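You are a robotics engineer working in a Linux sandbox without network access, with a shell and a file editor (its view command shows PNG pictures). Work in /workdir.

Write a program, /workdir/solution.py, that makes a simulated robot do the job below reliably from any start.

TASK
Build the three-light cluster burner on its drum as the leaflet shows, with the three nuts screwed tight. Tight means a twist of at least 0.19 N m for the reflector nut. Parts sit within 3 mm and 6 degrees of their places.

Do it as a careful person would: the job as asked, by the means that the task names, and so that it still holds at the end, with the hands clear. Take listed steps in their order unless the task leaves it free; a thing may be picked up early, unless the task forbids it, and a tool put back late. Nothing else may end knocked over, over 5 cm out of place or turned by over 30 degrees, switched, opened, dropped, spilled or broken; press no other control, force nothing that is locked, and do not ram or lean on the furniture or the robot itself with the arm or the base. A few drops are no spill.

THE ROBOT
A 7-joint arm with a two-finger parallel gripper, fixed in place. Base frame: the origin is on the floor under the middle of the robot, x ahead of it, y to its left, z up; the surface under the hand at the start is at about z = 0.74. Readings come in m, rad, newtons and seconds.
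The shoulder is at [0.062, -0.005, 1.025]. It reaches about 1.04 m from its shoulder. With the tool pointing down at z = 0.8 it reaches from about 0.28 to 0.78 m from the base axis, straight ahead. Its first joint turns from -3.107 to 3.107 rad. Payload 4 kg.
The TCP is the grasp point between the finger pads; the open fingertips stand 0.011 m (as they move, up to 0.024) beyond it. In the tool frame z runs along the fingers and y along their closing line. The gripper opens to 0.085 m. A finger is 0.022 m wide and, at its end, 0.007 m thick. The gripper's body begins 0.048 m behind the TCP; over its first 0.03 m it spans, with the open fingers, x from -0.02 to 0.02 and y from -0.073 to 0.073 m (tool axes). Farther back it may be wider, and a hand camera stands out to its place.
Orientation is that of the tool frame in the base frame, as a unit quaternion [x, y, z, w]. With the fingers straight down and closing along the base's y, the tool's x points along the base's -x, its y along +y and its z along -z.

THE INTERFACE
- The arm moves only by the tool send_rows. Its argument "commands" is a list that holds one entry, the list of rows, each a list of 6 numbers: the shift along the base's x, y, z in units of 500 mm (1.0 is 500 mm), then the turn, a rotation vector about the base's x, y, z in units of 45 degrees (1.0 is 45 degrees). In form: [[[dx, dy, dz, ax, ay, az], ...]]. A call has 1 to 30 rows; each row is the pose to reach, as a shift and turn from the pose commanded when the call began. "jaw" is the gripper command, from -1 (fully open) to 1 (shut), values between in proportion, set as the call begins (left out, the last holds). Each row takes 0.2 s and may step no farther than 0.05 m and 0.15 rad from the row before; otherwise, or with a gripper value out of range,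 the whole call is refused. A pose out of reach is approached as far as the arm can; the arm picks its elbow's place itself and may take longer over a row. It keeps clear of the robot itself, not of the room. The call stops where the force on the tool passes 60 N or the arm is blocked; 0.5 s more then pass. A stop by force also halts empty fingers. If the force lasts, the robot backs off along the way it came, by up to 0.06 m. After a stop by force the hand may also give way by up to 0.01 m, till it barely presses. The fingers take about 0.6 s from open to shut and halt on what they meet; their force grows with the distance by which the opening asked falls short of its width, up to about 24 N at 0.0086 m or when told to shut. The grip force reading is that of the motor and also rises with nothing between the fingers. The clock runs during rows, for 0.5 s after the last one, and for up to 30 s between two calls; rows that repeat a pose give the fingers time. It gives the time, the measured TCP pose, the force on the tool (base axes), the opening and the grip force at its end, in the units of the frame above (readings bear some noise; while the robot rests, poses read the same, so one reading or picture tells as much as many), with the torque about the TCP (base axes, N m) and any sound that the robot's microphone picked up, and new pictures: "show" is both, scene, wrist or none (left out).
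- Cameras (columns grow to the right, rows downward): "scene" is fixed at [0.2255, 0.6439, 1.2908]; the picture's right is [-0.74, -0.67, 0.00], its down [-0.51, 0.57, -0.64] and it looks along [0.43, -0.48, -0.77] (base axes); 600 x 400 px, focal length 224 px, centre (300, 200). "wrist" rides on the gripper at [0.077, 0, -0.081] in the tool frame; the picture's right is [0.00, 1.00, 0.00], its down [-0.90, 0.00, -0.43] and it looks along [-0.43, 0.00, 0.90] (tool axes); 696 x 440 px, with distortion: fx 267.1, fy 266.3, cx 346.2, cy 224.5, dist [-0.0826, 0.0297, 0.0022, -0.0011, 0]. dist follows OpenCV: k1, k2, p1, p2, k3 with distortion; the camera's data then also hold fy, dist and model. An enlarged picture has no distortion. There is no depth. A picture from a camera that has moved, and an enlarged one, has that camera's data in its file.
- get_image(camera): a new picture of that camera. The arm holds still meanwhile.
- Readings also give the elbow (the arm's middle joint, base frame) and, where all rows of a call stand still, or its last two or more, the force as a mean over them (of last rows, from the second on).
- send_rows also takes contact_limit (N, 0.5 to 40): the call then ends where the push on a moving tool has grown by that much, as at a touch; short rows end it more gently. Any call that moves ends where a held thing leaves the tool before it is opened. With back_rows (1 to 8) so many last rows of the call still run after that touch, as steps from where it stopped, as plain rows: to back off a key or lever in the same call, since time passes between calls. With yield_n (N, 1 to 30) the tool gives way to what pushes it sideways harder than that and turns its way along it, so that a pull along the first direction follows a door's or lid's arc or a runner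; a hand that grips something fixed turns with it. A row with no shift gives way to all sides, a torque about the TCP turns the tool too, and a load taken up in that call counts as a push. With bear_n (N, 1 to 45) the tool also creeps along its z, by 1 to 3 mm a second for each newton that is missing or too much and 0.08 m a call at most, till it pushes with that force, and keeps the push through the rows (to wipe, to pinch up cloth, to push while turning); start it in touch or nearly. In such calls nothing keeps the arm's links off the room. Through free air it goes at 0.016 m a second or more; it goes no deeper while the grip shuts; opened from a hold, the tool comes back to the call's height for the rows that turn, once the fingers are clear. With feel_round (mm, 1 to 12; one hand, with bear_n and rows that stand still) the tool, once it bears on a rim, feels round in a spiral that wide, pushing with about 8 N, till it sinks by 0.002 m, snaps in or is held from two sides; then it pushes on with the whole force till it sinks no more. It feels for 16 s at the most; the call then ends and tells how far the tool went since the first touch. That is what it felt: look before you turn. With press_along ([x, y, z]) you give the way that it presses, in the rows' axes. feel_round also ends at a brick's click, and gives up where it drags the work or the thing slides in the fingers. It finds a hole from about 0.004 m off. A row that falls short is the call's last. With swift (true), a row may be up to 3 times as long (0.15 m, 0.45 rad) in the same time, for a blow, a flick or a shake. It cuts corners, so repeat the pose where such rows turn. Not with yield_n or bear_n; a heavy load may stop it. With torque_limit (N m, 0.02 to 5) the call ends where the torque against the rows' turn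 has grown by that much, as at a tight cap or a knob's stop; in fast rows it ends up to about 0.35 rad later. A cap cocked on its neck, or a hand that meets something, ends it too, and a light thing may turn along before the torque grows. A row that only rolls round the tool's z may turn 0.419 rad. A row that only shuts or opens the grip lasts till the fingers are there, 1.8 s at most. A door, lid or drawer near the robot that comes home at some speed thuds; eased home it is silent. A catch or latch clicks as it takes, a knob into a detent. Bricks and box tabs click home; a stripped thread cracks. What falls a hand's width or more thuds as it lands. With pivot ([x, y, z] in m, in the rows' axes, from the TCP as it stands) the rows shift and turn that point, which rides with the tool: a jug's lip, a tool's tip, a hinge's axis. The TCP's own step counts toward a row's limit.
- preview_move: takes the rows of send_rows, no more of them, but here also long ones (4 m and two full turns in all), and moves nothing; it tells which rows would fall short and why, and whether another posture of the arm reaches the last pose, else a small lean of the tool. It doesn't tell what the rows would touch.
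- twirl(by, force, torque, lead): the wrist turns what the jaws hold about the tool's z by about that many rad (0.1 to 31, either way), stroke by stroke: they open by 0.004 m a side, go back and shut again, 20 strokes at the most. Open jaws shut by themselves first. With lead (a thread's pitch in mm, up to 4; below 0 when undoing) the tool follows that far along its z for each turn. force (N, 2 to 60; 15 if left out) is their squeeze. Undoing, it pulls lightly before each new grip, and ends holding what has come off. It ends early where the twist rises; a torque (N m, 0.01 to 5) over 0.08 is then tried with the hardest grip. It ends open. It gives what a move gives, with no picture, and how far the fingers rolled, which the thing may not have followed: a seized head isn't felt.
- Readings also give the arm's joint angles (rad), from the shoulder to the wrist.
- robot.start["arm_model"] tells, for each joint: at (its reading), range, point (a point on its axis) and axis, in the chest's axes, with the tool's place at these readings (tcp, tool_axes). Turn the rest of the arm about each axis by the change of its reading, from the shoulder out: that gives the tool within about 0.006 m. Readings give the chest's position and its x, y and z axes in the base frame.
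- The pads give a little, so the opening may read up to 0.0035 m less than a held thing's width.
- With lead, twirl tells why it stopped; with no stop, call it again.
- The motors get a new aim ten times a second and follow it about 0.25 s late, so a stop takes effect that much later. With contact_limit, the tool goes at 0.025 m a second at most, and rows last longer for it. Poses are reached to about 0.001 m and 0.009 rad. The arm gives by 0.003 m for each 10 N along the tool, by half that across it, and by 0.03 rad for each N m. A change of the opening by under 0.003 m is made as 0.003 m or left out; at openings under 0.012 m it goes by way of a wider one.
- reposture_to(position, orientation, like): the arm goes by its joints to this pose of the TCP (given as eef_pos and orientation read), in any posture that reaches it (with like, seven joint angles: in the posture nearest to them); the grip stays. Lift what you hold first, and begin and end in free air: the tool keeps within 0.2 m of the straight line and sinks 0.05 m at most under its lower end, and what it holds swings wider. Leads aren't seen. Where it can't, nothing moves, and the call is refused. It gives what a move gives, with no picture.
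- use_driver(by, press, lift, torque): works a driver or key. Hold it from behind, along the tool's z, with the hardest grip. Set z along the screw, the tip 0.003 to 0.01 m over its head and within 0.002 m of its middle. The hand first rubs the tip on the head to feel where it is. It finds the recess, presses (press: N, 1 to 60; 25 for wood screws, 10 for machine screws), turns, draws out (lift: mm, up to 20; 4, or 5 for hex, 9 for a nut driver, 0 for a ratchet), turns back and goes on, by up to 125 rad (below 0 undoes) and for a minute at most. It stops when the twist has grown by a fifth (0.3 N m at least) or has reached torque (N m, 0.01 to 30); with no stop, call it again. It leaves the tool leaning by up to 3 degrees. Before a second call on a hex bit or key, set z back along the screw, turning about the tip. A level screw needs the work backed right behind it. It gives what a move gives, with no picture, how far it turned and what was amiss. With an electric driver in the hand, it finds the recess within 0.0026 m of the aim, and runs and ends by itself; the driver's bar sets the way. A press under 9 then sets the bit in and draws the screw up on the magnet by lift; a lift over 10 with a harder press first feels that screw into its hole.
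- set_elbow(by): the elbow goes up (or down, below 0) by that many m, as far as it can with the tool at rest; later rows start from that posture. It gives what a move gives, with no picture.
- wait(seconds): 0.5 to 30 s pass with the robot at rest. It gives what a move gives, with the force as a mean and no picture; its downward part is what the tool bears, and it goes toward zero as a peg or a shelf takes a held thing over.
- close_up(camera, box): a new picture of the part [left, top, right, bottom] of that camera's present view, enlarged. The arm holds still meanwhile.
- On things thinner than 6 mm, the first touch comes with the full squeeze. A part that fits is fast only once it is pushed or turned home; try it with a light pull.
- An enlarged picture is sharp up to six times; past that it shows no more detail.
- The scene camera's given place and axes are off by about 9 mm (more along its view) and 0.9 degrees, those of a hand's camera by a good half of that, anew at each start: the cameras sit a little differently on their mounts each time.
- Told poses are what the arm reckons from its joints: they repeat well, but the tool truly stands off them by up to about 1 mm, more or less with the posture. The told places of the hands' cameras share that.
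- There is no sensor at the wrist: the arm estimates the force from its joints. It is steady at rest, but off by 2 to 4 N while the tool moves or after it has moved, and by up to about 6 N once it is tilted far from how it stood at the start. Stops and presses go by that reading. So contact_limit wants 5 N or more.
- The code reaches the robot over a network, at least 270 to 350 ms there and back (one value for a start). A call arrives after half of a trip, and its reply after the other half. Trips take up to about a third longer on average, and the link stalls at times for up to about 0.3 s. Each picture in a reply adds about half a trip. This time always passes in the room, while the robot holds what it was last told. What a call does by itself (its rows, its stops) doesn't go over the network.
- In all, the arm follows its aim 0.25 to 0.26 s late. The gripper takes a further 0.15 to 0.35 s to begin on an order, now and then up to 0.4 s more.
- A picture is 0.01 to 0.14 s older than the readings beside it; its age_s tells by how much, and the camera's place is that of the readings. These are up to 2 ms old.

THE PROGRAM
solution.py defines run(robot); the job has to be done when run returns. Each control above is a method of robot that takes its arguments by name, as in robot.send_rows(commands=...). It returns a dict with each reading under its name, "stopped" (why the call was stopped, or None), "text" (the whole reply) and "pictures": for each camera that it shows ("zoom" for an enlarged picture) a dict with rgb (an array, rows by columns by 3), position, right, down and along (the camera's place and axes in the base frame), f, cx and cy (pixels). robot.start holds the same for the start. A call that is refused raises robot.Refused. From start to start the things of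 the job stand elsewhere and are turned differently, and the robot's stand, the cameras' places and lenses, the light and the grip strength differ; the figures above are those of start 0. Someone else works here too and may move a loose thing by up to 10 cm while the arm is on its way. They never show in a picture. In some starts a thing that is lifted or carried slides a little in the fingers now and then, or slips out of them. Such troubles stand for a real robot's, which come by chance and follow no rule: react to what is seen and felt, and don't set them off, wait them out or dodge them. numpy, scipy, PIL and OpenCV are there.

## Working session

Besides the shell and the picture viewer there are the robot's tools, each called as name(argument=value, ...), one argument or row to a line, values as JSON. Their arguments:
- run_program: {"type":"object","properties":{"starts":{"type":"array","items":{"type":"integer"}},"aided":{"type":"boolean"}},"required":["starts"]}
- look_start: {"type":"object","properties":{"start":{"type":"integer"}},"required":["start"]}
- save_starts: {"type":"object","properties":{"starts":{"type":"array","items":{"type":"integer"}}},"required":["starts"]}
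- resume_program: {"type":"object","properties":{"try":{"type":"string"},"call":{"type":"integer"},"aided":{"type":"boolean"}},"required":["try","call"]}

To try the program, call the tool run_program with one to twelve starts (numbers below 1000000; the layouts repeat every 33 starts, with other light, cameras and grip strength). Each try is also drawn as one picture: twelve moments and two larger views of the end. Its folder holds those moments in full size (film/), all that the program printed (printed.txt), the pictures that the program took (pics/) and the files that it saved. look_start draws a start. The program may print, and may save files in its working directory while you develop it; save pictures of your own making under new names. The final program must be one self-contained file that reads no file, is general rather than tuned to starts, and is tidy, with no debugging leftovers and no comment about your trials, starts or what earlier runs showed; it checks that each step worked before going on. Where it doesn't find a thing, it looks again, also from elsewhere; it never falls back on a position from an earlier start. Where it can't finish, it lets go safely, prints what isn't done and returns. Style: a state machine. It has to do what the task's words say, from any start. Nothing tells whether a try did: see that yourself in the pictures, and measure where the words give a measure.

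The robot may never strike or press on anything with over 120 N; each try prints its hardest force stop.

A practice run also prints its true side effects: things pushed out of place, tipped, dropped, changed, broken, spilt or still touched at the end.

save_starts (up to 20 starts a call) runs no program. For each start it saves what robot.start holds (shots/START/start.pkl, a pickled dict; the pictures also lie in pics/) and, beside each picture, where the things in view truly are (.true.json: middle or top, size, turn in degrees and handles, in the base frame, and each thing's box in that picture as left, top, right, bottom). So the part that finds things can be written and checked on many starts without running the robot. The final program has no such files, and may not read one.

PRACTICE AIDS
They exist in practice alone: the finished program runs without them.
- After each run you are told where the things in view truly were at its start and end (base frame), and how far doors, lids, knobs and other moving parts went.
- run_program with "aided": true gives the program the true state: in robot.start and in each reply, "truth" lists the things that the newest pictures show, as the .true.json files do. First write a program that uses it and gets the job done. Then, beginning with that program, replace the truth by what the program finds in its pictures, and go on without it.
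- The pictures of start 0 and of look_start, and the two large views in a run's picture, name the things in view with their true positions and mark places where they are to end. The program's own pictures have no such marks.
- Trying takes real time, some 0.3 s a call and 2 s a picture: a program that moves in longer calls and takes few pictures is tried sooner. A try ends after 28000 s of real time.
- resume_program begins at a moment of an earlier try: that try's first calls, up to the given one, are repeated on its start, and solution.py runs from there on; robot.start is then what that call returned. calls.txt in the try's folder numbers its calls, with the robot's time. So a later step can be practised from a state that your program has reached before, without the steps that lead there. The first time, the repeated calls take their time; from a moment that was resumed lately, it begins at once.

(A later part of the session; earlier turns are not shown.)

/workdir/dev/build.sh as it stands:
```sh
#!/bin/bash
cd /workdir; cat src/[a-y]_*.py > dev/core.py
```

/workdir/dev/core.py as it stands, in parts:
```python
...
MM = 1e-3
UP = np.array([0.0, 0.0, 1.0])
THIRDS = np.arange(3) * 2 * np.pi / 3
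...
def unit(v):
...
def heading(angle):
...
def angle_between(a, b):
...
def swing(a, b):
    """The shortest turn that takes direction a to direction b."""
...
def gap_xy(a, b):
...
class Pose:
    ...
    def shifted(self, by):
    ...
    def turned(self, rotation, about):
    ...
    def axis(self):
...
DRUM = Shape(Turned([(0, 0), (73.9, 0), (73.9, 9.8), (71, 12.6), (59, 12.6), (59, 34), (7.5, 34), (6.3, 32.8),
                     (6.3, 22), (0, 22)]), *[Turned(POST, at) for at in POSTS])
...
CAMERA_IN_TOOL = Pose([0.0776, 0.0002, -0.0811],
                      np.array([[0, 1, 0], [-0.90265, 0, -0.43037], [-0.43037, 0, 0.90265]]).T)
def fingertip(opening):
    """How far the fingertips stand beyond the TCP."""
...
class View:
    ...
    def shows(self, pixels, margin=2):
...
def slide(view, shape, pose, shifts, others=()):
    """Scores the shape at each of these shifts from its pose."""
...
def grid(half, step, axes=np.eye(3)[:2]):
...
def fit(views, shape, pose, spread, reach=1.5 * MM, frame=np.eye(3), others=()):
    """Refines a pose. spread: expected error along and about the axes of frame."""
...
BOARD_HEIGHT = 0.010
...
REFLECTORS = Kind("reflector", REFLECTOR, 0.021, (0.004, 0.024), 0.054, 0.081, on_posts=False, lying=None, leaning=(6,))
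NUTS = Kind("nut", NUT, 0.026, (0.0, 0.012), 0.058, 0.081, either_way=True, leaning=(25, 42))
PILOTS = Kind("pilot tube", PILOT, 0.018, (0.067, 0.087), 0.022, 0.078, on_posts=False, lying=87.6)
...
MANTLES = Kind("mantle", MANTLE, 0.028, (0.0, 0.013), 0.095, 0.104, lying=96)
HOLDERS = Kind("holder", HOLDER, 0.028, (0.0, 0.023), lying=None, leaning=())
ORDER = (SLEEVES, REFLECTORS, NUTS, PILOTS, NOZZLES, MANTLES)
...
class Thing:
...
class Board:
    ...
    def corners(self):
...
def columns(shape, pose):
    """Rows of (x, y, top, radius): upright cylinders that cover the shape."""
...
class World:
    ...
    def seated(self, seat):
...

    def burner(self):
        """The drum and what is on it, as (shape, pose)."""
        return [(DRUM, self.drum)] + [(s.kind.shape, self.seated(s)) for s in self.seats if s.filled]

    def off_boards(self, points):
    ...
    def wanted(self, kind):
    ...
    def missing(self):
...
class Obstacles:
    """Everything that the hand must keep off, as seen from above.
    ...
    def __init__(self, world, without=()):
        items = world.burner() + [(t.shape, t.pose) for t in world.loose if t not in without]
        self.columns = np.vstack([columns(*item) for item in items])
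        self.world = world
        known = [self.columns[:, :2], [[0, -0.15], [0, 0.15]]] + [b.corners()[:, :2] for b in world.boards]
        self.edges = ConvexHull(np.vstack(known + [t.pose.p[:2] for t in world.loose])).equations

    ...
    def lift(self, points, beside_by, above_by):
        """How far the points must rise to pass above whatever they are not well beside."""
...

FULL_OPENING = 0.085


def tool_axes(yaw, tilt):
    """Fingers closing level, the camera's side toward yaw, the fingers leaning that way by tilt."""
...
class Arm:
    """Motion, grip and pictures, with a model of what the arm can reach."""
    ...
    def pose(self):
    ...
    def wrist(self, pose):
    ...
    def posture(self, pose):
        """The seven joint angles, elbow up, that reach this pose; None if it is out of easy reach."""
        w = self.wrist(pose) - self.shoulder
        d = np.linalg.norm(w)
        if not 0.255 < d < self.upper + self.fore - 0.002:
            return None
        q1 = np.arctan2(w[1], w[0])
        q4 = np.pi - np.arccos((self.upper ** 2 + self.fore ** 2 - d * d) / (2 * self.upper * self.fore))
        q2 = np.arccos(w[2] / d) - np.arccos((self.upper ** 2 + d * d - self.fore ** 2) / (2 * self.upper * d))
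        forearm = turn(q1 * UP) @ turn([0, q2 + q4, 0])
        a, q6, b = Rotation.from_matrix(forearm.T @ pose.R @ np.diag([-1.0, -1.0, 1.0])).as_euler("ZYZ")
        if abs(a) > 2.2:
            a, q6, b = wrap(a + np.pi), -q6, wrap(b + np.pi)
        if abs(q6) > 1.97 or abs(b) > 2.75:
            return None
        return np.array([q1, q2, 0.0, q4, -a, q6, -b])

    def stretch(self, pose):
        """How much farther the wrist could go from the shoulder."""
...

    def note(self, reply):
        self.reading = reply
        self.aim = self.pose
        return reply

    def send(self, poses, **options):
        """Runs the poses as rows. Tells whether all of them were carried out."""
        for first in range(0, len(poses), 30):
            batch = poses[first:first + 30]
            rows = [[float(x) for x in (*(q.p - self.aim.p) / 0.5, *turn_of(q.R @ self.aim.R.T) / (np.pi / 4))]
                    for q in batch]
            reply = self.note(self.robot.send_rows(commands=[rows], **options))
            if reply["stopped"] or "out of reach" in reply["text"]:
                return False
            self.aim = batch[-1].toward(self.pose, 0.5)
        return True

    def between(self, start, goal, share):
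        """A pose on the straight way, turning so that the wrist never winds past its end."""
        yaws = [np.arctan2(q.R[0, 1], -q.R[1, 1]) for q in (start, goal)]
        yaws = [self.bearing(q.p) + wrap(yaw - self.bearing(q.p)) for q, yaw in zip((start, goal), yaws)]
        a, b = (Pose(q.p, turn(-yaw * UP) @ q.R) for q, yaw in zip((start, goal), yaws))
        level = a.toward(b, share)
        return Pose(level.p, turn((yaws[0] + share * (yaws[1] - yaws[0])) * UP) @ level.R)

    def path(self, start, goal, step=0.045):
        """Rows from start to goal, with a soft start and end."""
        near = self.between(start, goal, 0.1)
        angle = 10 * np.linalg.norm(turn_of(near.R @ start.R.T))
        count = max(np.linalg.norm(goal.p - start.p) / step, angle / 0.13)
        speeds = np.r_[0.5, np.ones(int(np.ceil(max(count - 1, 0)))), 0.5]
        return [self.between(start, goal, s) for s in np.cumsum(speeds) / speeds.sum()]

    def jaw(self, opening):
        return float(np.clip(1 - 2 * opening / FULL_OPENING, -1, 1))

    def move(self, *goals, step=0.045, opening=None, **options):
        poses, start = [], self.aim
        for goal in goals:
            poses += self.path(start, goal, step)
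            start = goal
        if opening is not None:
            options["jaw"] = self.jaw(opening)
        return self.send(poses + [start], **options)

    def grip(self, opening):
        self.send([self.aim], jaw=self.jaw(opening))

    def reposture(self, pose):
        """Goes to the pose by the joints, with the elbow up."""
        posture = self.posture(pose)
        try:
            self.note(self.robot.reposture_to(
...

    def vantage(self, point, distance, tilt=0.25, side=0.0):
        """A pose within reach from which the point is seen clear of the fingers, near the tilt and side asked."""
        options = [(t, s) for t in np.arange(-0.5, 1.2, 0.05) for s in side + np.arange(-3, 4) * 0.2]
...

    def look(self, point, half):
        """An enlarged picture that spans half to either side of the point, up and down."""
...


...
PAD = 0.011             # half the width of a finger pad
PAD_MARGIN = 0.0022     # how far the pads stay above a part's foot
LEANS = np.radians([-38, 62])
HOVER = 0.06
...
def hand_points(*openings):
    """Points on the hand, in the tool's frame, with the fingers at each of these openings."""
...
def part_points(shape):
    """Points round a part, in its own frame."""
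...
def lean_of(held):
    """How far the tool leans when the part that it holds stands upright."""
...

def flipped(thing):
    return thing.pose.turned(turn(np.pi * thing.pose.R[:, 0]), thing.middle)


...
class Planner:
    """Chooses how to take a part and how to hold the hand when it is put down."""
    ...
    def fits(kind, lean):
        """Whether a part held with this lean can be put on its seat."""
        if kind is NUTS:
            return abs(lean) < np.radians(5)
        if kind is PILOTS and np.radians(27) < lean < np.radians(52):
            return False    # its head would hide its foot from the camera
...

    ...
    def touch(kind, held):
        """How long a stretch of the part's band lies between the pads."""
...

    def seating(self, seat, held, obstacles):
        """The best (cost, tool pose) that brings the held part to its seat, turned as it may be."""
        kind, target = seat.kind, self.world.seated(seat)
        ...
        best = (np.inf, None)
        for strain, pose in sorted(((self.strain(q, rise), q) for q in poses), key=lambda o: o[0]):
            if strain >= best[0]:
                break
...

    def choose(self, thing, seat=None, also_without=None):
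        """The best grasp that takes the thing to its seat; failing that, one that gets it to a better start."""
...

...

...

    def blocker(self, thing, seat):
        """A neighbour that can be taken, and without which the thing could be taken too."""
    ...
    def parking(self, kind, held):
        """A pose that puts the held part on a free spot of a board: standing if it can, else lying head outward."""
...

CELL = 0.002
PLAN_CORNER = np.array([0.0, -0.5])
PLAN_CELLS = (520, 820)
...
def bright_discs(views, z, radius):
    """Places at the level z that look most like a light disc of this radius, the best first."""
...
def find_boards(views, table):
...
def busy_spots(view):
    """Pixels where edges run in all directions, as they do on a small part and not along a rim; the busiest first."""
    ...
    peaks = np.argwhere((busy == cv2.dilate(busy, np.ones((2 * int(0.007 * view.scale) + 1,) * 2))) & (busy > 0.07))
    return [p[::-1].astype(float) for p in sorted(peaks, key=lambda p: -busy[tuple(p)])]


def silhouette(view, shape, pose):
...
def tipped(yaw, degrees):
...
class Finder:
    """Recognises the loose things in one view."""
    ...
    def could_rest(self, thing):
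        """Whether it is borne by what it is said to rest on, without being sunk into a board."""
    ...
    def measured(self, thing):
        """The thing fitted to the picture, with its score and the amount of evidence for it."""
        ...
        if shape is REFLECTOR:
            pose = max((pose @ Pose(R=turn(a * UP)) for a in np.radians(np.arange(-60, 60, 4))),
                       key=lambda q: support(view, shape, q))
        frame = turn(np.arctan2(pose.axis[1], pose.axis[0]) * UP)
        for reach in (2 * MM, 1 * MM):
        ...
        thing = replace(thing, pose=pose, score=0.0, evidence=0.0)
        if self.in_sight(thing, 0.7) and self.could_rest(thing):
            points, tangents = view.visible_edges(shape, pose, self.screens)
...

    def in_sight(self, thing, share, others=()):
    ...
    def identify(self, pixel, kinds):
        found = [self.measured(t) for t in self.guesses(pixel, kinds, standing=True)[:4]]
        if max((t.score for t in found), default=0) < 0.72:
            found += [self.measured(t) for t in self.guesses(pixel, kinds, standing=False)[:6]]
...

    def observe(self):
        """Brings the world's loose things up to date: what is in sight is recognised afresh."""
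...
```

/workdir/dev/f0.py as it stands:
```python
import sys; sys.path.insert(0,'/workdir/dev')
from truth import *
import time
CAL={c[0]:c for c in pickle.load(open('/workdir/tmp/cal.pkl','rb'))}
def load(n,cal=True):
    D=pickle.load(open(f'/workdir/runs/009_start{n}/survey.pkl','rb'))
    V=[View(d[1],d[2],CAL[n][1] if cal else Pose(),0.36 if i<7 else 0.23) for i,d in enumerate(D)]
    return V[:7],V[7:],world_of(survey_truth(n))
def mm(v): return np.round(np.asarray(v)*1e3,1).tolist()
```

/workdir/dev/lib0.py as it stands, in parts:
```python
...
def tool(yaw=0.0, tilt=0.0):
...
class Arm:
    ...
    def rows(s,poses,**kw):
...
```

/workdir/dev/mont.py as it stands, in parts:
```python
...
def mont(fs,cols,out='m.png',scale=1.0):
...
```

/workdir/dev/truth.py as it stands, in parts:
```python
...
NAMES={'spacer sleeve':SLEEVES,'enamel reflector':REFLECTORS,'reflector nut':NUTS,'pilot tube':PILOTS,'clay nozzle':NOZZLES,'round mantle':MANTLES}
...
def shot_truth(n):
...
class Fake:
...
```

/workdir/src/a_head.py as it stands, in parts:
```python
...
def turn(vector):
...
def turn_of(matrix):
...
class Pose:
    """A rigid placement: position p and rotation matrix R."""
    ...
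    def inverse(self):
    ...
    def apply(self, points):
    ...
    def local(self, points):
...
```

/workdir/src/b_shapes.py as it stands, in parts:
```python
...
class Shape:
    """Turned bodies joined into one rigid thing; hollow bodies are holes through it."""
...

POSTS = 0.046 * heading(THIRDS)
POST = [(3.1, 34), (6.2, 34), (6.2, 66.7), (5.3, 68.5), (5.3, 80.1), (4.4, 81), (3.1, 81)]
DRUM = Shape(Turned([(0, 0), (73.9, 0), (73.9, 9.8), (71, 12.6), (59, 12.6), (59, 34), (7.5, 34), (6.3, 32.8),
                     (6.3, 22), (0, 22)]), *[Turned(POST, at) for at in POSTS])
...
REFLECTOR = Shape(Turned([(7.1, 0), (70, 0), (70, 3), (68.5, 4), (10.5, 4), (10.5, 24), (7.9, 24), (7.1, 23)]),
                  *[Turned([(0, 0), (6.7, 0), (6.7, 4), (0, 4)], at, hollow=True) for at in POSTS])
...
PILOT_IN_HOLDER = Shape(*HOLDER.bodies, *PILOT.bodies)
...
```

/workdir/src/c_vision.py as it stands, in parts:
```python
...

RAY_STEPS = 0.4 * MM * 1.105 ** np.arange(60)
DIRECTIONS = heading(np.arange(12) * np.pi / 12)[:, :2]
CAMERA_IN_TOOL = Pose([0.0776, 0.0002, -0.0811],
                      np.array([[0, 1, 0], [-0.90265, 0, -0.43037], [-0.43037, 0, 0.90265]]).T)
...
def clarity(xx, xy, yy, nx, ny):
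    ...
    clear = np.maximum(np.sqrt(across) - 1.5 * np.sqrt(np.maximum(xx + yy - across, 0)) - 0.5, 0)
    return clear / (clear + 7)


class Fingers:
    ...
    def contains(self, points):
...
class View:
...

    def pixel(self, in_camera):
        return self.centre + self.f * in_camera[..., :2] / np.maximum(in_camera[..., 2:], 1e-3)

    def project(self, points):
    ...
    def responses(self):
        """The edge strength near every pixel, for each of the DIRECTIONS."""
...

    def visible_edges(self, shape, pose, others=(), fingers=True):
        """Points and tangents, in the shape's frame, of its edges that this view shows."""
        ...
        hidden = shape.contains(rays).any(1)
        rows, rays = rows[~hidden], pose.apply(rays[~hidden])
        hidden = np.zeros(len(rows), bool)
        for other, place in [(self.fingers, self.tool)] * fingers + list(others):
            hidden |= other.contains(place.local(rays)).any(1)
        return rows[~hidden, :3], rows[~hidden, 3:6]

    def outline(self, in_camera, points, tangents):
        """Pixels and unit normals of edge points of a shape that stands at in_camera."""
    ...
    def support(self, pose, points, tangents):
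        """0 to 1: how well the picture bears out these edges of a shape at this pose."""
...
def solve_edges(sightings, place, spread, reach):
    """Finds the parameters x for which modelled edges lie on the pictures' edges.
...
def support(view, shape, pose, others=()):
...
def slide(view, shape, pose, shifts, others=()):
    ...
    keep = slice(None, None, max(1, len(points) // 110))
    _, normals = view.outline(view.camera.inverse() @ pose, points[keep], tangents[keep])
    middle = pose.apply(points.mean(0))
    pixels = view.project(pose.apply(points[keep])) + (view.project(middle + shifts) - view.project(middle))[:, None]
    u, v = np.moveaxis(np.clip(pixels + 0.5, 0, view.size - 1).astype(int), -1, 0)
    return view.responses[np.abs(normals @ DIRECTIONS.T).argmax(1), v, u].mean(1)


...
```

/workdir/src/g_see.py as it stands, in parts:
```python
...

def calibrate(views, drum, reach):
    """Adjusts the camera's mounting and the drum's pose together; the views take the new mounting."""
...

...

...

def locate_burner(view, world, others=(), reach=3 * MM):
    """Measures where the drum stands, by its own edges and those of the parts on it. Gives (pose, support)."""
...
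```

View /workdir/tmp/m.png

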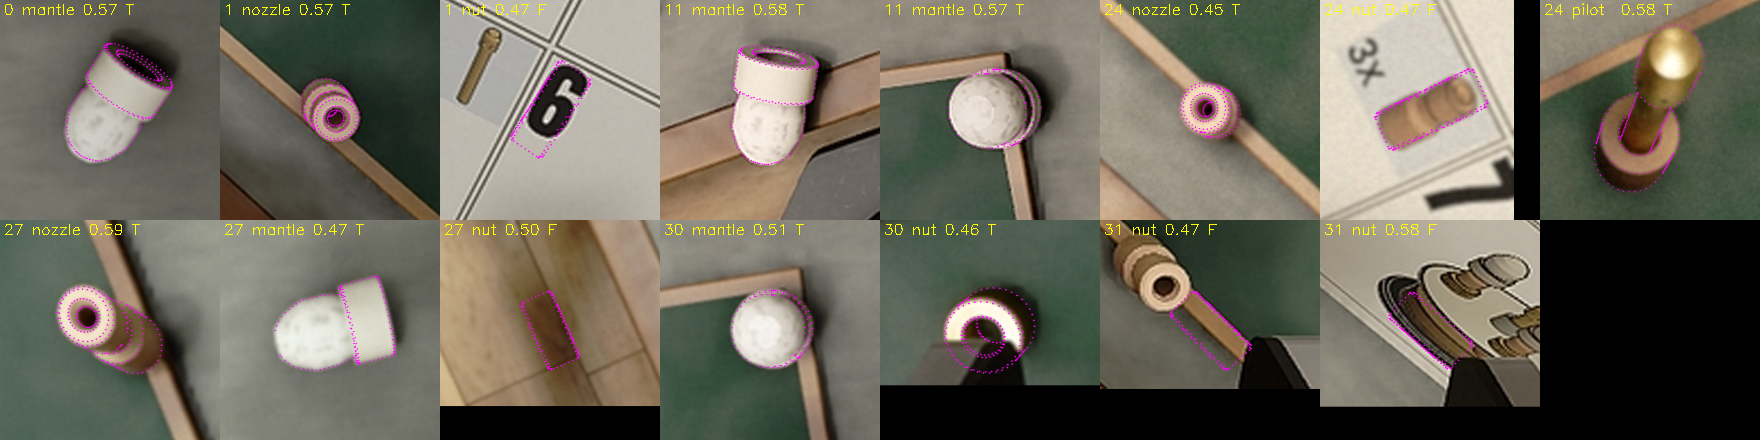

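```bash
cd /workdir && python - <<'E'
s=open('src/c_vision.py').read()
s=s.replace('''    pixels = view.project(pose.apply(points[keep])) + (view.project(middle + shifts) - view.project(middle))[:, None]
    u, v = np.moveaxis(np.clip(pixels + 0.5, 0, view.size - 1).astype(int), -1, 0)
    return view.responses[np.abs(normals @ DIRECTIONS.T).argmax(1), v, u].mean(1)
''','''    strides = [1, view.size[0]]
    cells = np.rint(pixels).astype(int) @ strides + np.abs(normals @ DIRECTIONS.T).argmax(1) * view.size.prod()
    offsets = np.rint(view.project(middle + shifts) - view.project(middle)).astype(int) @ strides
    return view.responses.take(cells[:, None] + offsets, mode="clip").mean(0)
''')
s=s.replace("    _, normals = view.outline(view.camera.inverse() @ pose, points[keep], tangents[keep])","    pixels, normals = view.outline(view.camera.inverse() @ pose, points[keep], tangents[keep])")
old=s[s.index("        rows, rays = rows[~hidden], pose.apply(rays[~hidden])"):s.index("        return rows[~hidden, :3], rows[~hidden, 3:6]")]
new='''        rows, rays = rows[~hidden], pose.apply(rays[~hidden])
        hidden = self.behind_fingers(rays[:, 0]) & fingers
        for other, place in others:
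            hidden |= other.contains(place.local(rays)).any(1)
'''
s=s.replace(old,new)
s=s.replace('''    def visible_edges(''','''    def behind_fingers(self, points):
        eye = self.tool.local(self.camera.p)
        sight = self.tool.local(points) - eye
        shares = np.minimum(FINGER_STEPS / np.linalg.norm(sight, axis=1, keepdims=True), 1)
        return self.fingers.contains(eye + shares[..., None] * sight[:, None]).any(1)

    def visible_edges(''')
s=s.replace("RAY_STEPS = 0.4 * MM * 1.105 ** np.arange(60)\n","RAY_STEPS = 0.4 * MM * 1.105 ** np.arange(60)\nFINGER_STEPS = np.arange(0.07, 0.15, 0.002)\n")
s=s.replace("return clear / (clear + 7)","return clear / (clear + 6)")
open('src/c_vision.py','w').write(s)

s=open('src/g_see.py').read()
old=s[s.index("def calibrate("):s.index("def locate_burner")]
new='''def adjust(views, shape, mount, drum, reach):
    """Adjusts the camera's mounting and the drum's pose together."""
    def adjusted(x):
        return mount @ Pose(x[:3], turn(x[3:6])), Pose(drum.p + x[6:9], turn(x[9] * UP) @ drum.R)

    def place(x):
        new_mount, new_drum = adjusted(x)
        return [(v.told @ new_mount).inverse() @ new_drum for v in views]

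    sightings = [(v, *v.remounted(mount).visible_edges(shape, drum)) for v in views]
    spread = [0.006, 0.006, 0.010, 0.015, 0.015, 0.015, 0.01, 0.01, 0.002, 0.1]
    return adjusted(solve_edges(sightings, place, spread, reach))


def calibrate(views, place):
    """Finds the camera's mounting and the pose of the bare drum near place. Gives (support, mount, drum)."""
    def rating(mount, drum):
        return float(np.mean([support(v.remounted(mount), DRUM, drum) for v in views]))

    results = []
    for depth in (0.0, -0.013, 0.013):
        mount, drum = Pose([0, 0, depth]), Pose(place)
        for reach in (0.012, 0.006, 0.003):
            mount, drum = adjust(views, Shape(DRUM.bodies[0]), mount, drum, reach)
        drum = max((drum @ Pose(R=turn(a * UP)) for a in np.radians(np.arange(0, 120, 3))), key=lambda d: rating(mount, d))
        for reach in (0.004, 0.002, 0.001, 0.001):
            mount, drum = adjust(views, DRUM, mount, drum, reach)
        results.append((rating(mount, drum), mount, drum))
    print([round(r[0],2) for r in results])
    return max(results, key=lambda r: r[0])


'''
s=s.replace(old,new)
open('src/g_see.py','w').write(s)
s=open('src/c_vision.py').read()
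s=s.replace('''    def pixel(self, in_camera):''','''    def remounted(self, mount):
        self.camera = self.told @ mount
        return self

    def pixel(self, in_camera):''')
open('src/c_vision.py','w').write(s)
E
dev/build.sh; cd dev
cat > f8.py <<'E'
from f0 import *
import multiprocessing as mp
cv2.setNumThreads(1)
def one(n):
    S,C,T=load(n,False); t0=time.time()
    c=bright_discs(S,0.774,0.059)[0]
    s,m,d=calibrate([C[0],C[1],C[2],C[3]],c-0.034*UP)
    print(n,'%.0fs %.2f'%(time.time()-t0,s),mm(m.p-CAL[n][1].p),mm(d.p-CAL[n][2].p),'%.1f'%((np.degrees(turn_of(d.R@CAL[n][2].R.T))[2]+60)%120-60),'z',mm(d.p[2]),flush=True)
if __name__=='__main__':
    with mp.Pool(2) as P: P.map(one,list(CAL),1)
E
OMP_NUM_THREADS=1 OPENBLAS_NUM_THREADS=1 python f8.py; cat p1.py
```

```text
[0.84, 0.84, 0.84]
1 6s 0.84 [-0.2, 0.2, -0.1] [-0.1, -0.0, 0.1] 0.2 z 740.1
[0.83, 0.83, 0.83]
0 6s 0.83 [-0.2, 0.5, 0.1] [0.1, -0.0, -0.0] 0.2 z 739.1
[0.83, 0.83, 0.83]
11 6s 0.83 [0.2, 0.3, -0.1] [-0.0, 0.0, -0.0] -0.1 z 740.1
[0.81, 0.81, 0.81]
9 6s 0.81 [0.8, -0.1, -0.2] [-0.2, 0.0, 0.2] -0.7 z 740.9
[0.84, 0.84, 0.84]
13 6s 0.84 [-0.7, 0.3, 0.2] [0.1, -0.1, -0.1] 0.8 z 739.9
[0.84, 0.35, 0.84]
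22 6s 0.84 [0.1, -0.5, 0.0] [-0.0, -0.0, -0.2] -0.1 z 740.2
[0.79, 0.79, 0.79]
24 6s 0.79 [-0.1, 0.1, -0.3] [-0.0, 0.1, 0.3] -0.2 z 740.5
[0.79, 0.79, 0.79]
26 6s 0.79 [0.3, -0.2, 0.5] [0.2, -0.1, -0.7] -0.6 z 739.3
[0.8, 0.8, 0.8]
27 6s 0.80 [0.1, 0.1, -0.1] [0.0, 0.0, 0.1] 0.0 z 739.8
[0.82, 0.82, 0.82]
28 6s 0.82 [0.1, 0.2, 0.1] [0.0, -0.0, -0.1] -0.4 z 739.7
[0.81, 0.81, 0.81]
30 6s 0.81 [-0.1, -0.0, -0.0] [-0.0, -0.0, 0.1] 0.2 z 740.2
[0.85, 0.85, 0.85]
31 6s 0.85 [1.0, -0.0, 0.2] [-0.0, 0.1, -0.3] -0.7 z 739.4
from truth import *
import time
def desc(arm,q): 
    if q is None: return 'None'
    yaw=np.arctan2(q.R[0,1],-q.R[1,1]); return '%+4.0f/%+3.0f'%(np.degrees(wrap(yaw-arm.bearing(q.p))),np.degrees(np.arcsin(q.R[2,0])))
for n in map(int,sys.argv[1:]):
    w=world_of(survey_truth(n) if glob.glob(f'/workdir/runs/009_start{n}') else shot_truth(n)); arm=Arm(Fake(n)); P=Planner(arm,w); t0=time.time(); out=[]
    for seat in w.seats:
        for step in range(4):
            C=[(P.choose(t,seat),t) for t in w.loose if t.kind is seat.kind]
            C=[c for c in C if c[0]]
            if not C:
                t=[t for t in w.loose if t.kind is seat.kind][0]; b=P.blocker(t,seat)
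                if b is None: out.append(f'{seat.kind.name}: NO GRASP'); break
                g=P.choose(b); w.loose.remove(b); q=P.parking(b.kind,g.held); out.append(f'blocker {b.kind.name} {desc(arm,g.pose)} PARK {desc(arm,q)}')
                b.pose=q@g.held; w.loose.append(b); continue
            g,t=min(C,key=lambda c:c[0].cost); w.loose.remove(t)
            c,q=P.seating(seat,g.held,Obstacles(w))
            if q is not None:
                if g.cost>1.5 or step or not t.upright: out.append(f'{seat.kind.name} {desc(arm,g.pose)}>{desc(arm,q)} {g.cost:.1f}')
                seat.filled=True; break
            q=P.parking(t.kind,g.held); out.append(f'{seat.kind.name} {desc(arm,g.pose)} PARK {desc(arm,q)}')
            if q is None: break
            t.pose=q@g.held; w.loose.append(t)
        else: out.append('LOOP')
    print(n,'%.0fs'%(time.time()-t0),' | '.join(out),flush=True)
```

```bash
cd /workdir && python - <<'E'
s=open('src/g_see.py').read()
old=s[s.index("def calibrate("):]
new='''def drum_rating(views, mount, drum):
    return float(np.mean([support(v.remounted(mount), DRUM, drum) for v in views]))


def calibrate(views, place):
    """Finds the camera's mounting and the pose of the bare drum near place. Gives (mount, drum)."""
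    results = []
    for depth in (0.0, -0.013, 0.013):
        mount, drum = Pose([0, 0, depth]), Pose(place)
        for reach in (0.012, 0.006, 0.003):
            mount, drum = adjust(views, Shape(DRUM.bodies[0]), mount, drum, reach)
        drum = max((drum @ Pose(R=R) for R in THIRD_OF_A_TURN), key=lambda d: drum_rating(views, mount, d))
        for reach in (0.004, 0.002, 0.001, 0.001):
            mount, drum = adjust(views, DRUM, mount, drum, reach)
        results.append((mount, drum))
    return max(results, key=lambda r: drum_rating(views, *r))


def locate_burner(view, world, drum, others=(), reach=3 * MM):
    """Measures the drum near this pose, by its own edges and those of the parts on it. Gives (pose, support)."""
    items, rows = world.burner(drum), []
    for shape, pose in items:
        points, tangents = view.visible_edges(shape, pose, [i for i in items if i[1] is not pose] + list(others))
        on_drum = drum.inverse() @ pose
        rows.append(np.c_[on_drum.apply(points), tangents @ on_drum.R.T])
    points, tangents = np.hsplit(np.vstack(rows), 2)
    inward = view.camera.inverse()
    for width in (reach, 1 * MM):
        def moved(x, drum=drum):
            return Pose(drum.p + [x[0], x[1], 0], turn(x[2] * UP) @ drum.R)

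        spread = [width, width, 0.015]
        drum = moved(solve_edges([(view, points, tangents)], lambda x: [inward @ moved(x)], spread, width))
    return drum, view.support(drum, points, tangents)


def height_on_seat(view, world, seat):
    """Measures how far a part stands above its seat. Gives (height, support), or None if it is hidden."""
    shape, home = seat.kind.shape, world.seated(seat)
    others = [(DRUM, world.drum)] + [(s.kind.shape, world.seated(s)) for s in world.seats if s.filled and s is not seat]
    if len(view.visible_edges(shape, home, others)[0]) < 45:
        return None
    heights = np.r_[-0.002:0.006:0.0005, 0.006:seat.kind.entry - seat.kind.seat + 0.001:0.001]
    best = max(heights, key=lambda h: support(view, shape, home.shifted(h * UP), others))
    pose = fit([view], shape, home.shifted(best * UP), [0.3 * MM, 0.3 * MM, 1 * MM, 0.005, 0.005, 0], others=others)
    return pose.p[2] - home.p[2], support(view, shape, pose, others)


def locate_held(view, kind, held):
    """Measures how a part sits in the fingers, though it may have slid or tipped. Gives (held, support)."""
    shape, tool = kind.shape, view.tool
    grip = tool.apply([0, 0, fingertip(kind.width) - PAD])
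    expected = tool @ held
    usual = len(view.visible_edges(shape, expected)[0])

    def refined(pose):
        for reach in (2.5 * MM, 1 * MM):
            spread = [reach, reach / 2, reach, 0.02, 0.06, 0.05 * (shape is REFLECTOR)]
            pose = fit([view], shape, pose, spread, reach, tool.R)
        points, tangents = view.visible_edges(shape, pose)
        between = Planner.touch(kind, tool.inverse() @ pose) > 0.001
        return pose, view.support(pose, points, tangents) * min(1.0, len(points) / (0.7 * usual + 1)) * between

    def slid(pose, search):
        shifts = grid(search, 0.8 * MM, tool.R.T[[0, 2]])
        scores = slide(view, shape, pose, shifts)
        return pose.shifted(shifts[np.argmax(scores)]), scores.max()

    pose, score = refined(expected)
    if score < 0.7:
        spins = THIRD_OF_A_TURN[::3] if shape is REFLECTOR else []
        guesses = [expected.turned(turn(a * tool.R[:, 1]), grip) for a in np.radians(np.arange(-75, 76, 5))]
        guesses = sorted((slid(g, 0.014) for g in guesses + [expected @ Pose(R=R) for R in spins]), key=lambda g: -g[1])
        other, better = max((refined(g) for g, _ in guesses[:5]), key=lambda f: f[1])
        if better > score + 0.05:
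            pose, score = other, better
    return tool.inverse() @ pose, score


'''
s=s.replace(old,new)
open('src/g_see.py','w').write(s)

s=open('src/b_shapes.py').read()
s=s.replace("POSTS = 0.046 * heading(THIRDS)\n","POSTS = 0.046 * heading(THIRDS)\nTHIRD_OF_A_TURN = [turn(angle * UP) for angle in np.radians(np.arange(-60, 60, 3))]\n")
open('src/b_shapes.py','w').write(s)

s=open('src/d_world.py').read()
s=s.replace('''    def burner(self):
        """The drum and what is on it, as (shape, pose)."""
        return [(DRUM, self.drum)] + [(s.kind.shape, self.seated(s)) for s in self.seats if s.filled]
''','''    def burner(self, drum=None):
        """The drum and what is on it, as (shape, pose)."""
        drum = drum or self.drum
        return [(DRUM, drum)] + [(s.kind.shape, drum @ Pose(s.offset)) for s in self.seats if s.filled]
''')
s=s.replace("known + [t.pose.p[:2] for t in world.loose]","known + [t.pose.p[:2] for t in world.loose if t.sure]")
s=s.replace("known = [self.columns[:, :2], [[0","known = [columns(DRUM, world.drum)[:, :2], [[0")
s=s.replace("        known = [columns(DRUM, world.drum)[:, :2], [[0, -0.15], [0, 0.15]]] + [b.corners()[:, :2] for b in world.boards]\n",
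"        known = [world.drum.apply(POSTS)[:, :2], [[0, -0.15], [0, 0.15]]] + [b.corners()[:, :2] for b in world.boards]\n")
open('src/d_world.py','w').write(s)

s=open('src/e_arm.py').read()
s=s.replace('''    def note(self, reply):''','''    def within_reach(self, pose):
        """The pose, drawn in or pushed out as far as the arm's length demands."""
        w = self.wrist(pose) - self.shoulder
        limits = np.sqrt(np.maximum(np.array([NEAREST, self.upper + self.fore - 0.002]) ** 2 - w[2] ** 2, 0))
        out = np.hypot(w[0], w[1])
        return pose.shifted(unit(w * [1, 1, 0]) * (np.clip(out, *limits) - out))

    def note(self, reply):''')
s=s.replace("if not 0.255 < d <","if not NEAREST < d <").replace("FULL_OPENING = 0.085\n","FULL_OPENING = 0.085\nNEAREST = 0.255         # the least distance from shoulder to wrist\n")
s=s.replace("        return Pose(level.p, turn((yaws[0] + share * (yaws[1] - yaws[0])) * UP) @ level.R)","        return self.within_reach(Pose(level.p, turn((yaws[0] + share * (yaws[1] - yaws[0])) * UP) @ level.R))")
old=s[s.index("    def path("):s.index("    def jaw(")]
new='''    def path(self, start, goal, step=0.045):
        """Rows from start to goal, with a soft start and end."""
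        samples = [self.between(start, goal, s) for s in np.linspace(0, 1, 9)]
        count = 8 * max(max(np.linalg.norm(b.p - a.p) / step, np.linalg.norm(turn_of(b.R @ a.R.T)) / 0.13)
                        for a, b in itertools.pairwise(samples))
        speeds = np.r_[0.5, np.ones(int(np.ceil(max(count - 1, 0)))), 0.5]
        return [self.between(start, goal, s) for s in np.cumsum(speeds) / speeds.sum()]

'''
s=s.replace(old,new)
s=s.replace("        return self.send(poses + [start], **options)\n","""        return self.send(poses + poses[-1:], **options)

    def settle(self, pose):
        \"\"\"Comes to rest at a pose close by, as exactly as the arm can.\"\"\"
        for _ in range(3):
            self.aim = self.pose
            if not self.move(pose, step=0.02) or np.linalg.norm(self.pose.p - pose.p) < 0.0003:
                break
        return np.linalg.norm(self.pose.p - pose.p) < 0.002
""")
old=s[s.index("    def vantage("):s.index("    def look(")]
new='''    def vantage(self, point, height, tilt=0.25, side=0.0):
        """A pose this high over the point, from which it is seen clear of the fingers; near the tilt and side asked."""
        options = [(t, s) for t in np.arange(-0.5, 1.1, 0.05) for s in side + np.arange(-3, 4) * 0.2]
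        for t, s in sorted(options, key=lambda o: abs(o[0] - tilt) + abs(o[1] - side)):
            camera = Pose(R=tool_axes(self.bearing(point) + s, t)) @ CAMERA_IN_TOOL
            ray = camera.R @ [0, -0.22, 1]
            pose = Pose(point - camera.p + ray * (height + camera.p[2]) / ray[2], camera.R @ CAMERA_IN_TOOL.R.T)
            if self.posture(pose) is not None and self.stretch(pose) > 0.015:
                return pose
        return None

'''
s=s.replace(old,new)
old=s[s.index("            reply = self.note(self.robot.send_rows"):s.index("            if reply[\"stopped\"] or")]
s=s.replace(old,'''            try:
                reply = self.note(self.robot.send_rows(commands=[rows], **options))
            except self.robot.Refused:
                return False
''')
s=s.replace("    def grip(self, opening):\n        self.send([self.aim], jaw=self.jaw(opening))\n","""    def grip(self, opening):
        self.send([self.aim], jaw=self.jaw(opening))

    def twirl(self, **options):
        \"\"\"Turns what is between the fingers. Tells whether the twist rose to the torque asked for.\"\"\"
        return "twist" in (self.note(self.robot.twirl(**options))["stopped"] or "")
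""")
open('src/e_arm.py','w').write(s)

s=open('src/f_plan.py').read()
s=s.replace('''        if kind is NUTS:
            return abs(lean) < np.radians(5)
''','')
s=s.replace('''    def seating(self, seat, held, obstacles):
        """The best (cost, tool pose) that brings the held part to its seat, turned as it may be."""''','''    def seating(self, seat, held, obstacles, like=None):
        """The best (cost, tool pose) that brings the held part to its seat, turned as it may be or like this pose."""''')
s=s.replace('''        for strain, pose in sorted(((self.strain(q, rise), q) for q in poses), key=lambda o: o[0]):
''','''        strains = [self.strain(q, rise) + 0.4 * (angle_between(q.R[:, 1], like.R[:, 1]) if like else 0) for q in poses]
        for strain, pose in sorted(zip(strains, poses), key=lambda o: o[0]):
''')
s=s.replace('''    def choose(self, thing''','''    def turning(self, seat, height):
        """The tool's pose for turning a nut whose foot is at this height: along the post, as nearly as it reaches."""
        middle = self.world.seated(seat).p * [1, 1, 0] + (height + TURNING_MARGIN + PAD) * UP
        for tilt in np.radians(np.arange(0, 8, 0.5)):
            R = tool_axes(self.arm.bearing(middle), tilt)
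            pose = Pose(middle - (fingertip(NUTS.width) - PAD) * R[:, 2], R)
            if self.arm.stretch(pose) > 0.004:
                break
        return pose

    def choose(self, thing''')
s=s.replace("LEANS = np","TURNING_MARGIN = 0.0035\nLEANS = np")
s=s.replace('''        pose = max((pose @ Pose(R=turn(a * UP)) for a in np.radians(np.arange(-60, 60, 4))),
''','')
open('src/f_plan.py','w').write(s)

s=open('src/h_find.py').read()
s=s.replace('''            pose = max((pose @ Pose(R=turn(a * UP)) for a in np.radians(np.arange(-60, 60, 4))),
                       key=lambda q: support(view, shape, q))
''','''            pose = max((pose @ Pose(R=R) for R in THIRD_OF_A_TURN), key=lambda q: support(view, shape, q))
''')
s=s.replace("if self.in_sight(thing, 0.7) and self.could_rest(thing):","if self.in_sight(thing, 0.55) and self.could_rest(thing):")
old=s[s.index("    def observe(self):"):]
new='''    def observe(self, wanted=None):
        """Brings the world's loose things up to date: the wanted one and all in plain sight are recognised afresh."""
        view, world = self.view, self.world
        seen = [t for t in world.loose if t is wanted or self.in_sight(t, 0.8, [
            (o.shape, o.pose) for o in world.loose if o is not t and gap_xy(o.middle, t.middle) < 0.1])]
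        kinds = [kind for kind in ORDER if world.wanted(kind)] + [t.kind for t in world.loose if t.kind is HOLDERS]
        world.loose = [t for t in world.loose if t not in seen]
        taken = np.zeros(view.rgb.shape[:2], bool)
        for item in self.screens + [(t.shape, t.pose) for t in world.loose]:
            taken |= silhouette(view, *item)
        found, explained = [], taken.copy()

        def consider(things):
            found.extend(things)
            for t in (t for t in things if t.score > CERTAIN):
                explained[silhouette(view, t.shape, t.pose)] = True

        consider([self.measured(self.slid(t, 0.005)) for t in seen])
        near = int(0.004 * view.scale)
        for u, v in busy_spots(view):
            if view.shows(np.array([u, v]), near) and not explained[v - near:v + near, u - near:u + near].any():
                consider(self.identify(np.array([u, v], float), kinds))
        for thing in sorted((t for t in found if t.score > POSSIBLE), key=lambda t: -t.evidence):
            mask = silhouette(view, thing.shape, thing.pose)
            if taken[mask].mean() < 0.25:
                taken |= mask
                again = any(t.kind is thing.kind and np.linalg.norm(t.middle - thing.middle) < 0.006 for t in seen)
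                thing.sure = again or (thing.score > LIKELY and (bool(wanted) or world.off_boards(thing.middle) < 0.05))
                world.loose.append(thing)


'''
s=s.replace(old,new)
s=s.replace("default=0) < 0.72:","default=0) < CERTAIN:").replace("CELL = 0.002\n","POSSIBLE, LIKELY, CERTAIN = 0.43, 0.62, 0.74     # scores of a recognised thing\nCELL = 0.002\n")
s=s.replace("return [p[::-1].astype(float) for p in","return [p[::-1] for p in")
open('src/h_find.py','w').write(s)
E
cat > src/i_job.py <<'E'
# ---------------------------------------------------------------- the job

SAFE_HEIGHT = 0.32      # over the table; the leaflet is lower
FAN = (-0.25, 1.2)      # the bearings between which the hand goes to look round
TILES = [(0.60, -0.25), (0.37, -0.35), (0.37, 0.3), (0.42, 0.9), (0.60, 0.25), (0.61, 0.72), (0.62, 1.2),
         (0.83, 1.15), (0.83, 0.75)]
SWEEPS = [(0.0, 0.0, 0.0), (0.12, -0.25, 0.15), (-0.04, 0.2, -0.12)]   # farther out, farther round, seen from aside
TRIES = 8


class Hand:
    """Moves the hand, and what it holds, clear of everything that is known."""

    def __init__(self, arm, world):
        self.arm, self.world = arm, world
        self.kind = self.held = None

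    @property
    def part(self):
        return self.arm.pose @ self.held

    @property
    def empty(self):
        return self.arm.opening < 0.006

    def let_go(self):
        self.arm.grip(max(self.arm.opening, self.kind.width) + 0.008)
        self.kind = self.held = None

    def rise(self, by):
        return self.arm.move(self.arm.aim.shifted(by * UP), step=0.015)

    def lower(self, pose, step=0.002, limit=7):
        """Goes slowly to the pose, or until the hand feels something. Tells how far short it ends."""
        self.arm.move(pose, step=step, contact_limit=limit)
        return self.arm.pose.p[2] - pose.p[2]

    def go_up(self):
        top = self.world.table + SAFE_HEIGHT
        if self.arm.pose.p[2] < top - 0.02:
            self.arm.move(self.arm.aim.shifted((top - self.arm.aim.p[2]) * UP))

    def untangle(self):
        """Takes up the plain posture again, high over the near part of the table."""
        arm = self.arm
        self.go_up()
        bearing = np.clip(arm.bearing(arm.pose.p), 0.1, 1.0)
        place = np.r_[arm.shoulder[:2], self.world.table + SAFE_HEIGHT] + 0.45 * heading(bearing)
        arm.move(Pose(place, arm.aim.R))
        arm.reposture(Pose(place, tool_axes(bearing, 0.0)))

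    def route(self, goal, opening):
        """The poses by way of which the goal is reached: up, across and down, as low as is safe."""
        arm, obstacles = self.arm, Obstacles(self.world)
        points = hand_points(*{round(arm.opening, 3), round(opening or arm.opening, 3)})
        if self.held:
            points = np.vstack([points, self.held.apply(part_points(self.kind.shape))])
        start = arm.aim
        count = np.linalg.norm(goal.p - start.p) / 0.015 + np.linalg.norm(turn_of(goal.R @ start.R.T)) / 0.08
        shares = np.linspace(0, 1, int(count) + 3)
        lifts = np.array([obstacles.lift(arm.between(start, goal, s).apply(points), 0.012, 0.022 if self.held else 0.014)
                          for s in shares])
        first, last = min(((a, max(((lifts[1:] - (1 - shares[1:]) * a) / shares[1:]).max(), 0))
                           for a in np.linspace(lifts[0], lifts.max(), 6)), key=sum)
        return [q.shifted(by * UP) for q, by in ((start, first), (goal, last)) if by > 0.001] + [goal]

    def travel(self, goal, opening=None):
        for attempt in range(2):
            if attempt:
                self.untangle()
            if self.arm.move(*self.route(goal, opening), opening=opening):
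                return True
            if self.held and self.empty:
                break
        return False

    def overlook(self, point, half, aside=0.0):
        """A picture of the point from high above, taken from aside (toward the middle of the table) if asked."""
        arm = self.arm
        out = np.clip(gap_xy(point, arm.shoulder), 0.36, 0.85)
        bearing = np.clip(arm.bearing(point) + aside / out * np.sign(np.mean(FAN) - arm.bearing(point)), *FAN)
        pose = arm.vantage(np.r_[arm.shoulder[:2], self.world.table] + out * heading(bearing), SAFE_HEIGHT)
        self.go_up()
        if not arm.move(pose, opening=None if self.held else FULL_OPENING):
            arm.reposture(pose)
        return arm.look(point, half)


class Job:
    """The state machine. Each state is a method that does one step, checks it and returns the next state."""

    def __init__(self, robot):
        self.arm, self.world = Arm(robot), World()
        self.hand, self.planner = Hand(self.arm, self.world), Planner(self.arm, self.world)
        self.views, self.sweeps = [], 0
        self.seat = self.thing = self.grasp = self.goal = None
        self.last_place, self.nut_height = None, 0.0
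        self.trouble = None

    def run(self):
        state = self.get_ready
        while state:
            state = state()

    def fail(self, why):
        self.trouble = why
        return self.withdraw

    def retry(self, state, why):
        """Counts a setback against the seat in work, and goes on with the state unless there were too many."""
        print(f"{self.seat.kind.name}: {why}")
        self.seat.tries += 1
        return state if self.seat.tries <= TRIES else self.fail(why)

    # ---- finding the drum and the parts

    def get_ready(self):
        self.hand.untangle()
        return self.survey

    def survey(self):
        """Looks over the whole table, from other places each time."""
        if self.sweeps == len(SWEEPS):
            return self.fail(f"no {self.seat.kind.name} was found" if self.seat else "the drum was not found")
        out, around, aside = SWEEPS[self.sweeps]
        origin = np.r_[self.arm.shoulder[:2], self.world.table + BOARD_HEIGHT]
        self.views = [self.hand.overlook(origin + (r + out) * heading(b + around), 0.155, aside) for r, b in TILES]
        self.sweeps += 1
        return self.take_stock if self.world.drum else self.find_drum

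    def find_drum(self):
        """Tries the likeliest places from high up; the true drum then calibrates the camera from close by."""
        arm, world = self.arm, self.world
        for top in bright_discs(self.views, world.table + 0.034, 0.059):
            views = [self.hand.overlook(top, 0.1, aside) for aside in (0.0, 0.2)]
            mount, drum = calibrate(views, top - 0.034 * UP)
            if drum_rating(views, mount, drum) < 0.55:
                continue
            arm.mount, top = mount, drum.apply(0.04 * UP)
            for height, tilt, side in ((0.15, -0.1, 1.7), (0.11, 0.7, 0.6), (0.11, 0.7, -0.6), (0.15, -0.1, -1.7)):
                pose = arm.vantage(top, height, tilt, side)
                if pose and arm.move(pose):
                    views.append(arm.look(top, 0.08))
            for reach in (0.006, 0.003, 0.0015, 0.001, 0.001):
                mount, drum = adjust(views, DRUM, mount, drum, reach)
            if drum_rating(views, mount, drum) > 0.55:
                arm.mount, world.drum, world.table = mount, drum, drum.p[2]
                self.views = [view.remounted(mount) for view in self.views]
                world.boards = find_boards(self.views, world.table)
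                return self.take_stock
        return self.survey

    def take_stock(self):
        """Recognises the parts in the latest views; doubtful ones are looked at again from elsewhere."""
        world = self.world
        for view in self.views:
            Finder(view, world).observe()
        for thing in sorted((t for t in world.loose if not t.sure), key=lambda t: -t.score):
            if thing in world.loose and world.missing():
                Finder(self.hand.overlook(thing.middle, 0.06, aside=0.16), world).observe()
        world.loose = [t for t in world.loose if t.sure]
        return self.survey if world.missing() and self.sweeps < 2 else self.choose

    def search(self):
        """Looks round the place where a part went missing."""
        self.views, self.sweeps = [self.hand.overlook(self.last_place, 0.16)], 0
        return self.take_stock

    def find_burner(self):
        """Finds the drum again when it is not where it was."""
        world = self.world
        height, radius = (0.034, 0.059) if world.wanted(REFLECTORS) else (0.058, 0.070)
        for aside in (0.0, 0.16):
            view = self.hand.overlook(world.drum.apply(height * UP), 0.19, aside)
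            others = [(self.hand.kind.shape, self.hand.part)] if self.hand.held else []
            found = [locate_burner(view, world, Pose(top - height * UP, R @ world.drum.R), others, 5 * MM)
                     for top in bright_discs([view], world.table + height, radius) for R in THIRD_OF_A_TURN[::3]]
            drum, score = max(found, key=lambda f: f[1], default=(None, 0))
            if score > 0.45:
                world.drum = drum
                return self.carry if self.hand.held else self.choose
        return self.fail("the drum was lost from sight")

    # ---- fetching a part

    def choose(self):
        """Picks the next seat, the farthest first, and the part for it; or a part that is in that one's way."""
        world, planner = self.world, self.planner
        waiting = [s for s in world.seats if not s.filled]
        if not waiting:
            return self.inspect
        self.seat = max((s for s in waiting if s.kind is waiting[0].kind),
                        key=lambda s: round(gap_xy(world.seated(s).p, self.arm.shoulder), 2))
        things = [t for t in world.loose if t.kind is self.seat.kind and t.sure]
        if not things:
            return self.survey
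        plans = [(grasp, t) for t in things if (grasp := planner.choose(t, self.seat))]
        plans = plans or [(planner.choose(b), b) for t in things if (b := planner.blocker(t, self.seat))]
        if not plans:
            self.last_place = things[0].middle
            return self.retry(self.search, "it cannot be grasped where it is")
        self.grasp, self.thing = min(plans, key=lambda p: p[0].cost)
        joints = np.abs(self.arm.reading["joint angles"])
        if joints[2] > 0.8 or joints[4] > 2.3 or joints[6] > 2.9:
            self.hand.untangle()
        return self.approach

    def approach(self):
        """Hovers over the part and measures it, and its neighbours, from close by."""
        thing, world = self.thing, self.world
        self.last_place = thing.middle
        stand = self.arm.vantage(thing.middle, 0.13) if self.seat.tries % 2 else None
        if not self.hand.travel(stand or self.grasp.pose.shifted(HOVER * UP), self.grasp.opening):
            return self.retry(self.choose, "the hand did not get there")
        half = max(0.05, thing.shape.radius + 0.02, thing.shape.height * 0.7)
        Finder(self.arm.look(thing.middle, half), world).observe(wanted=thing)
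        world.loose = [t for t in world.loose if t.sure]
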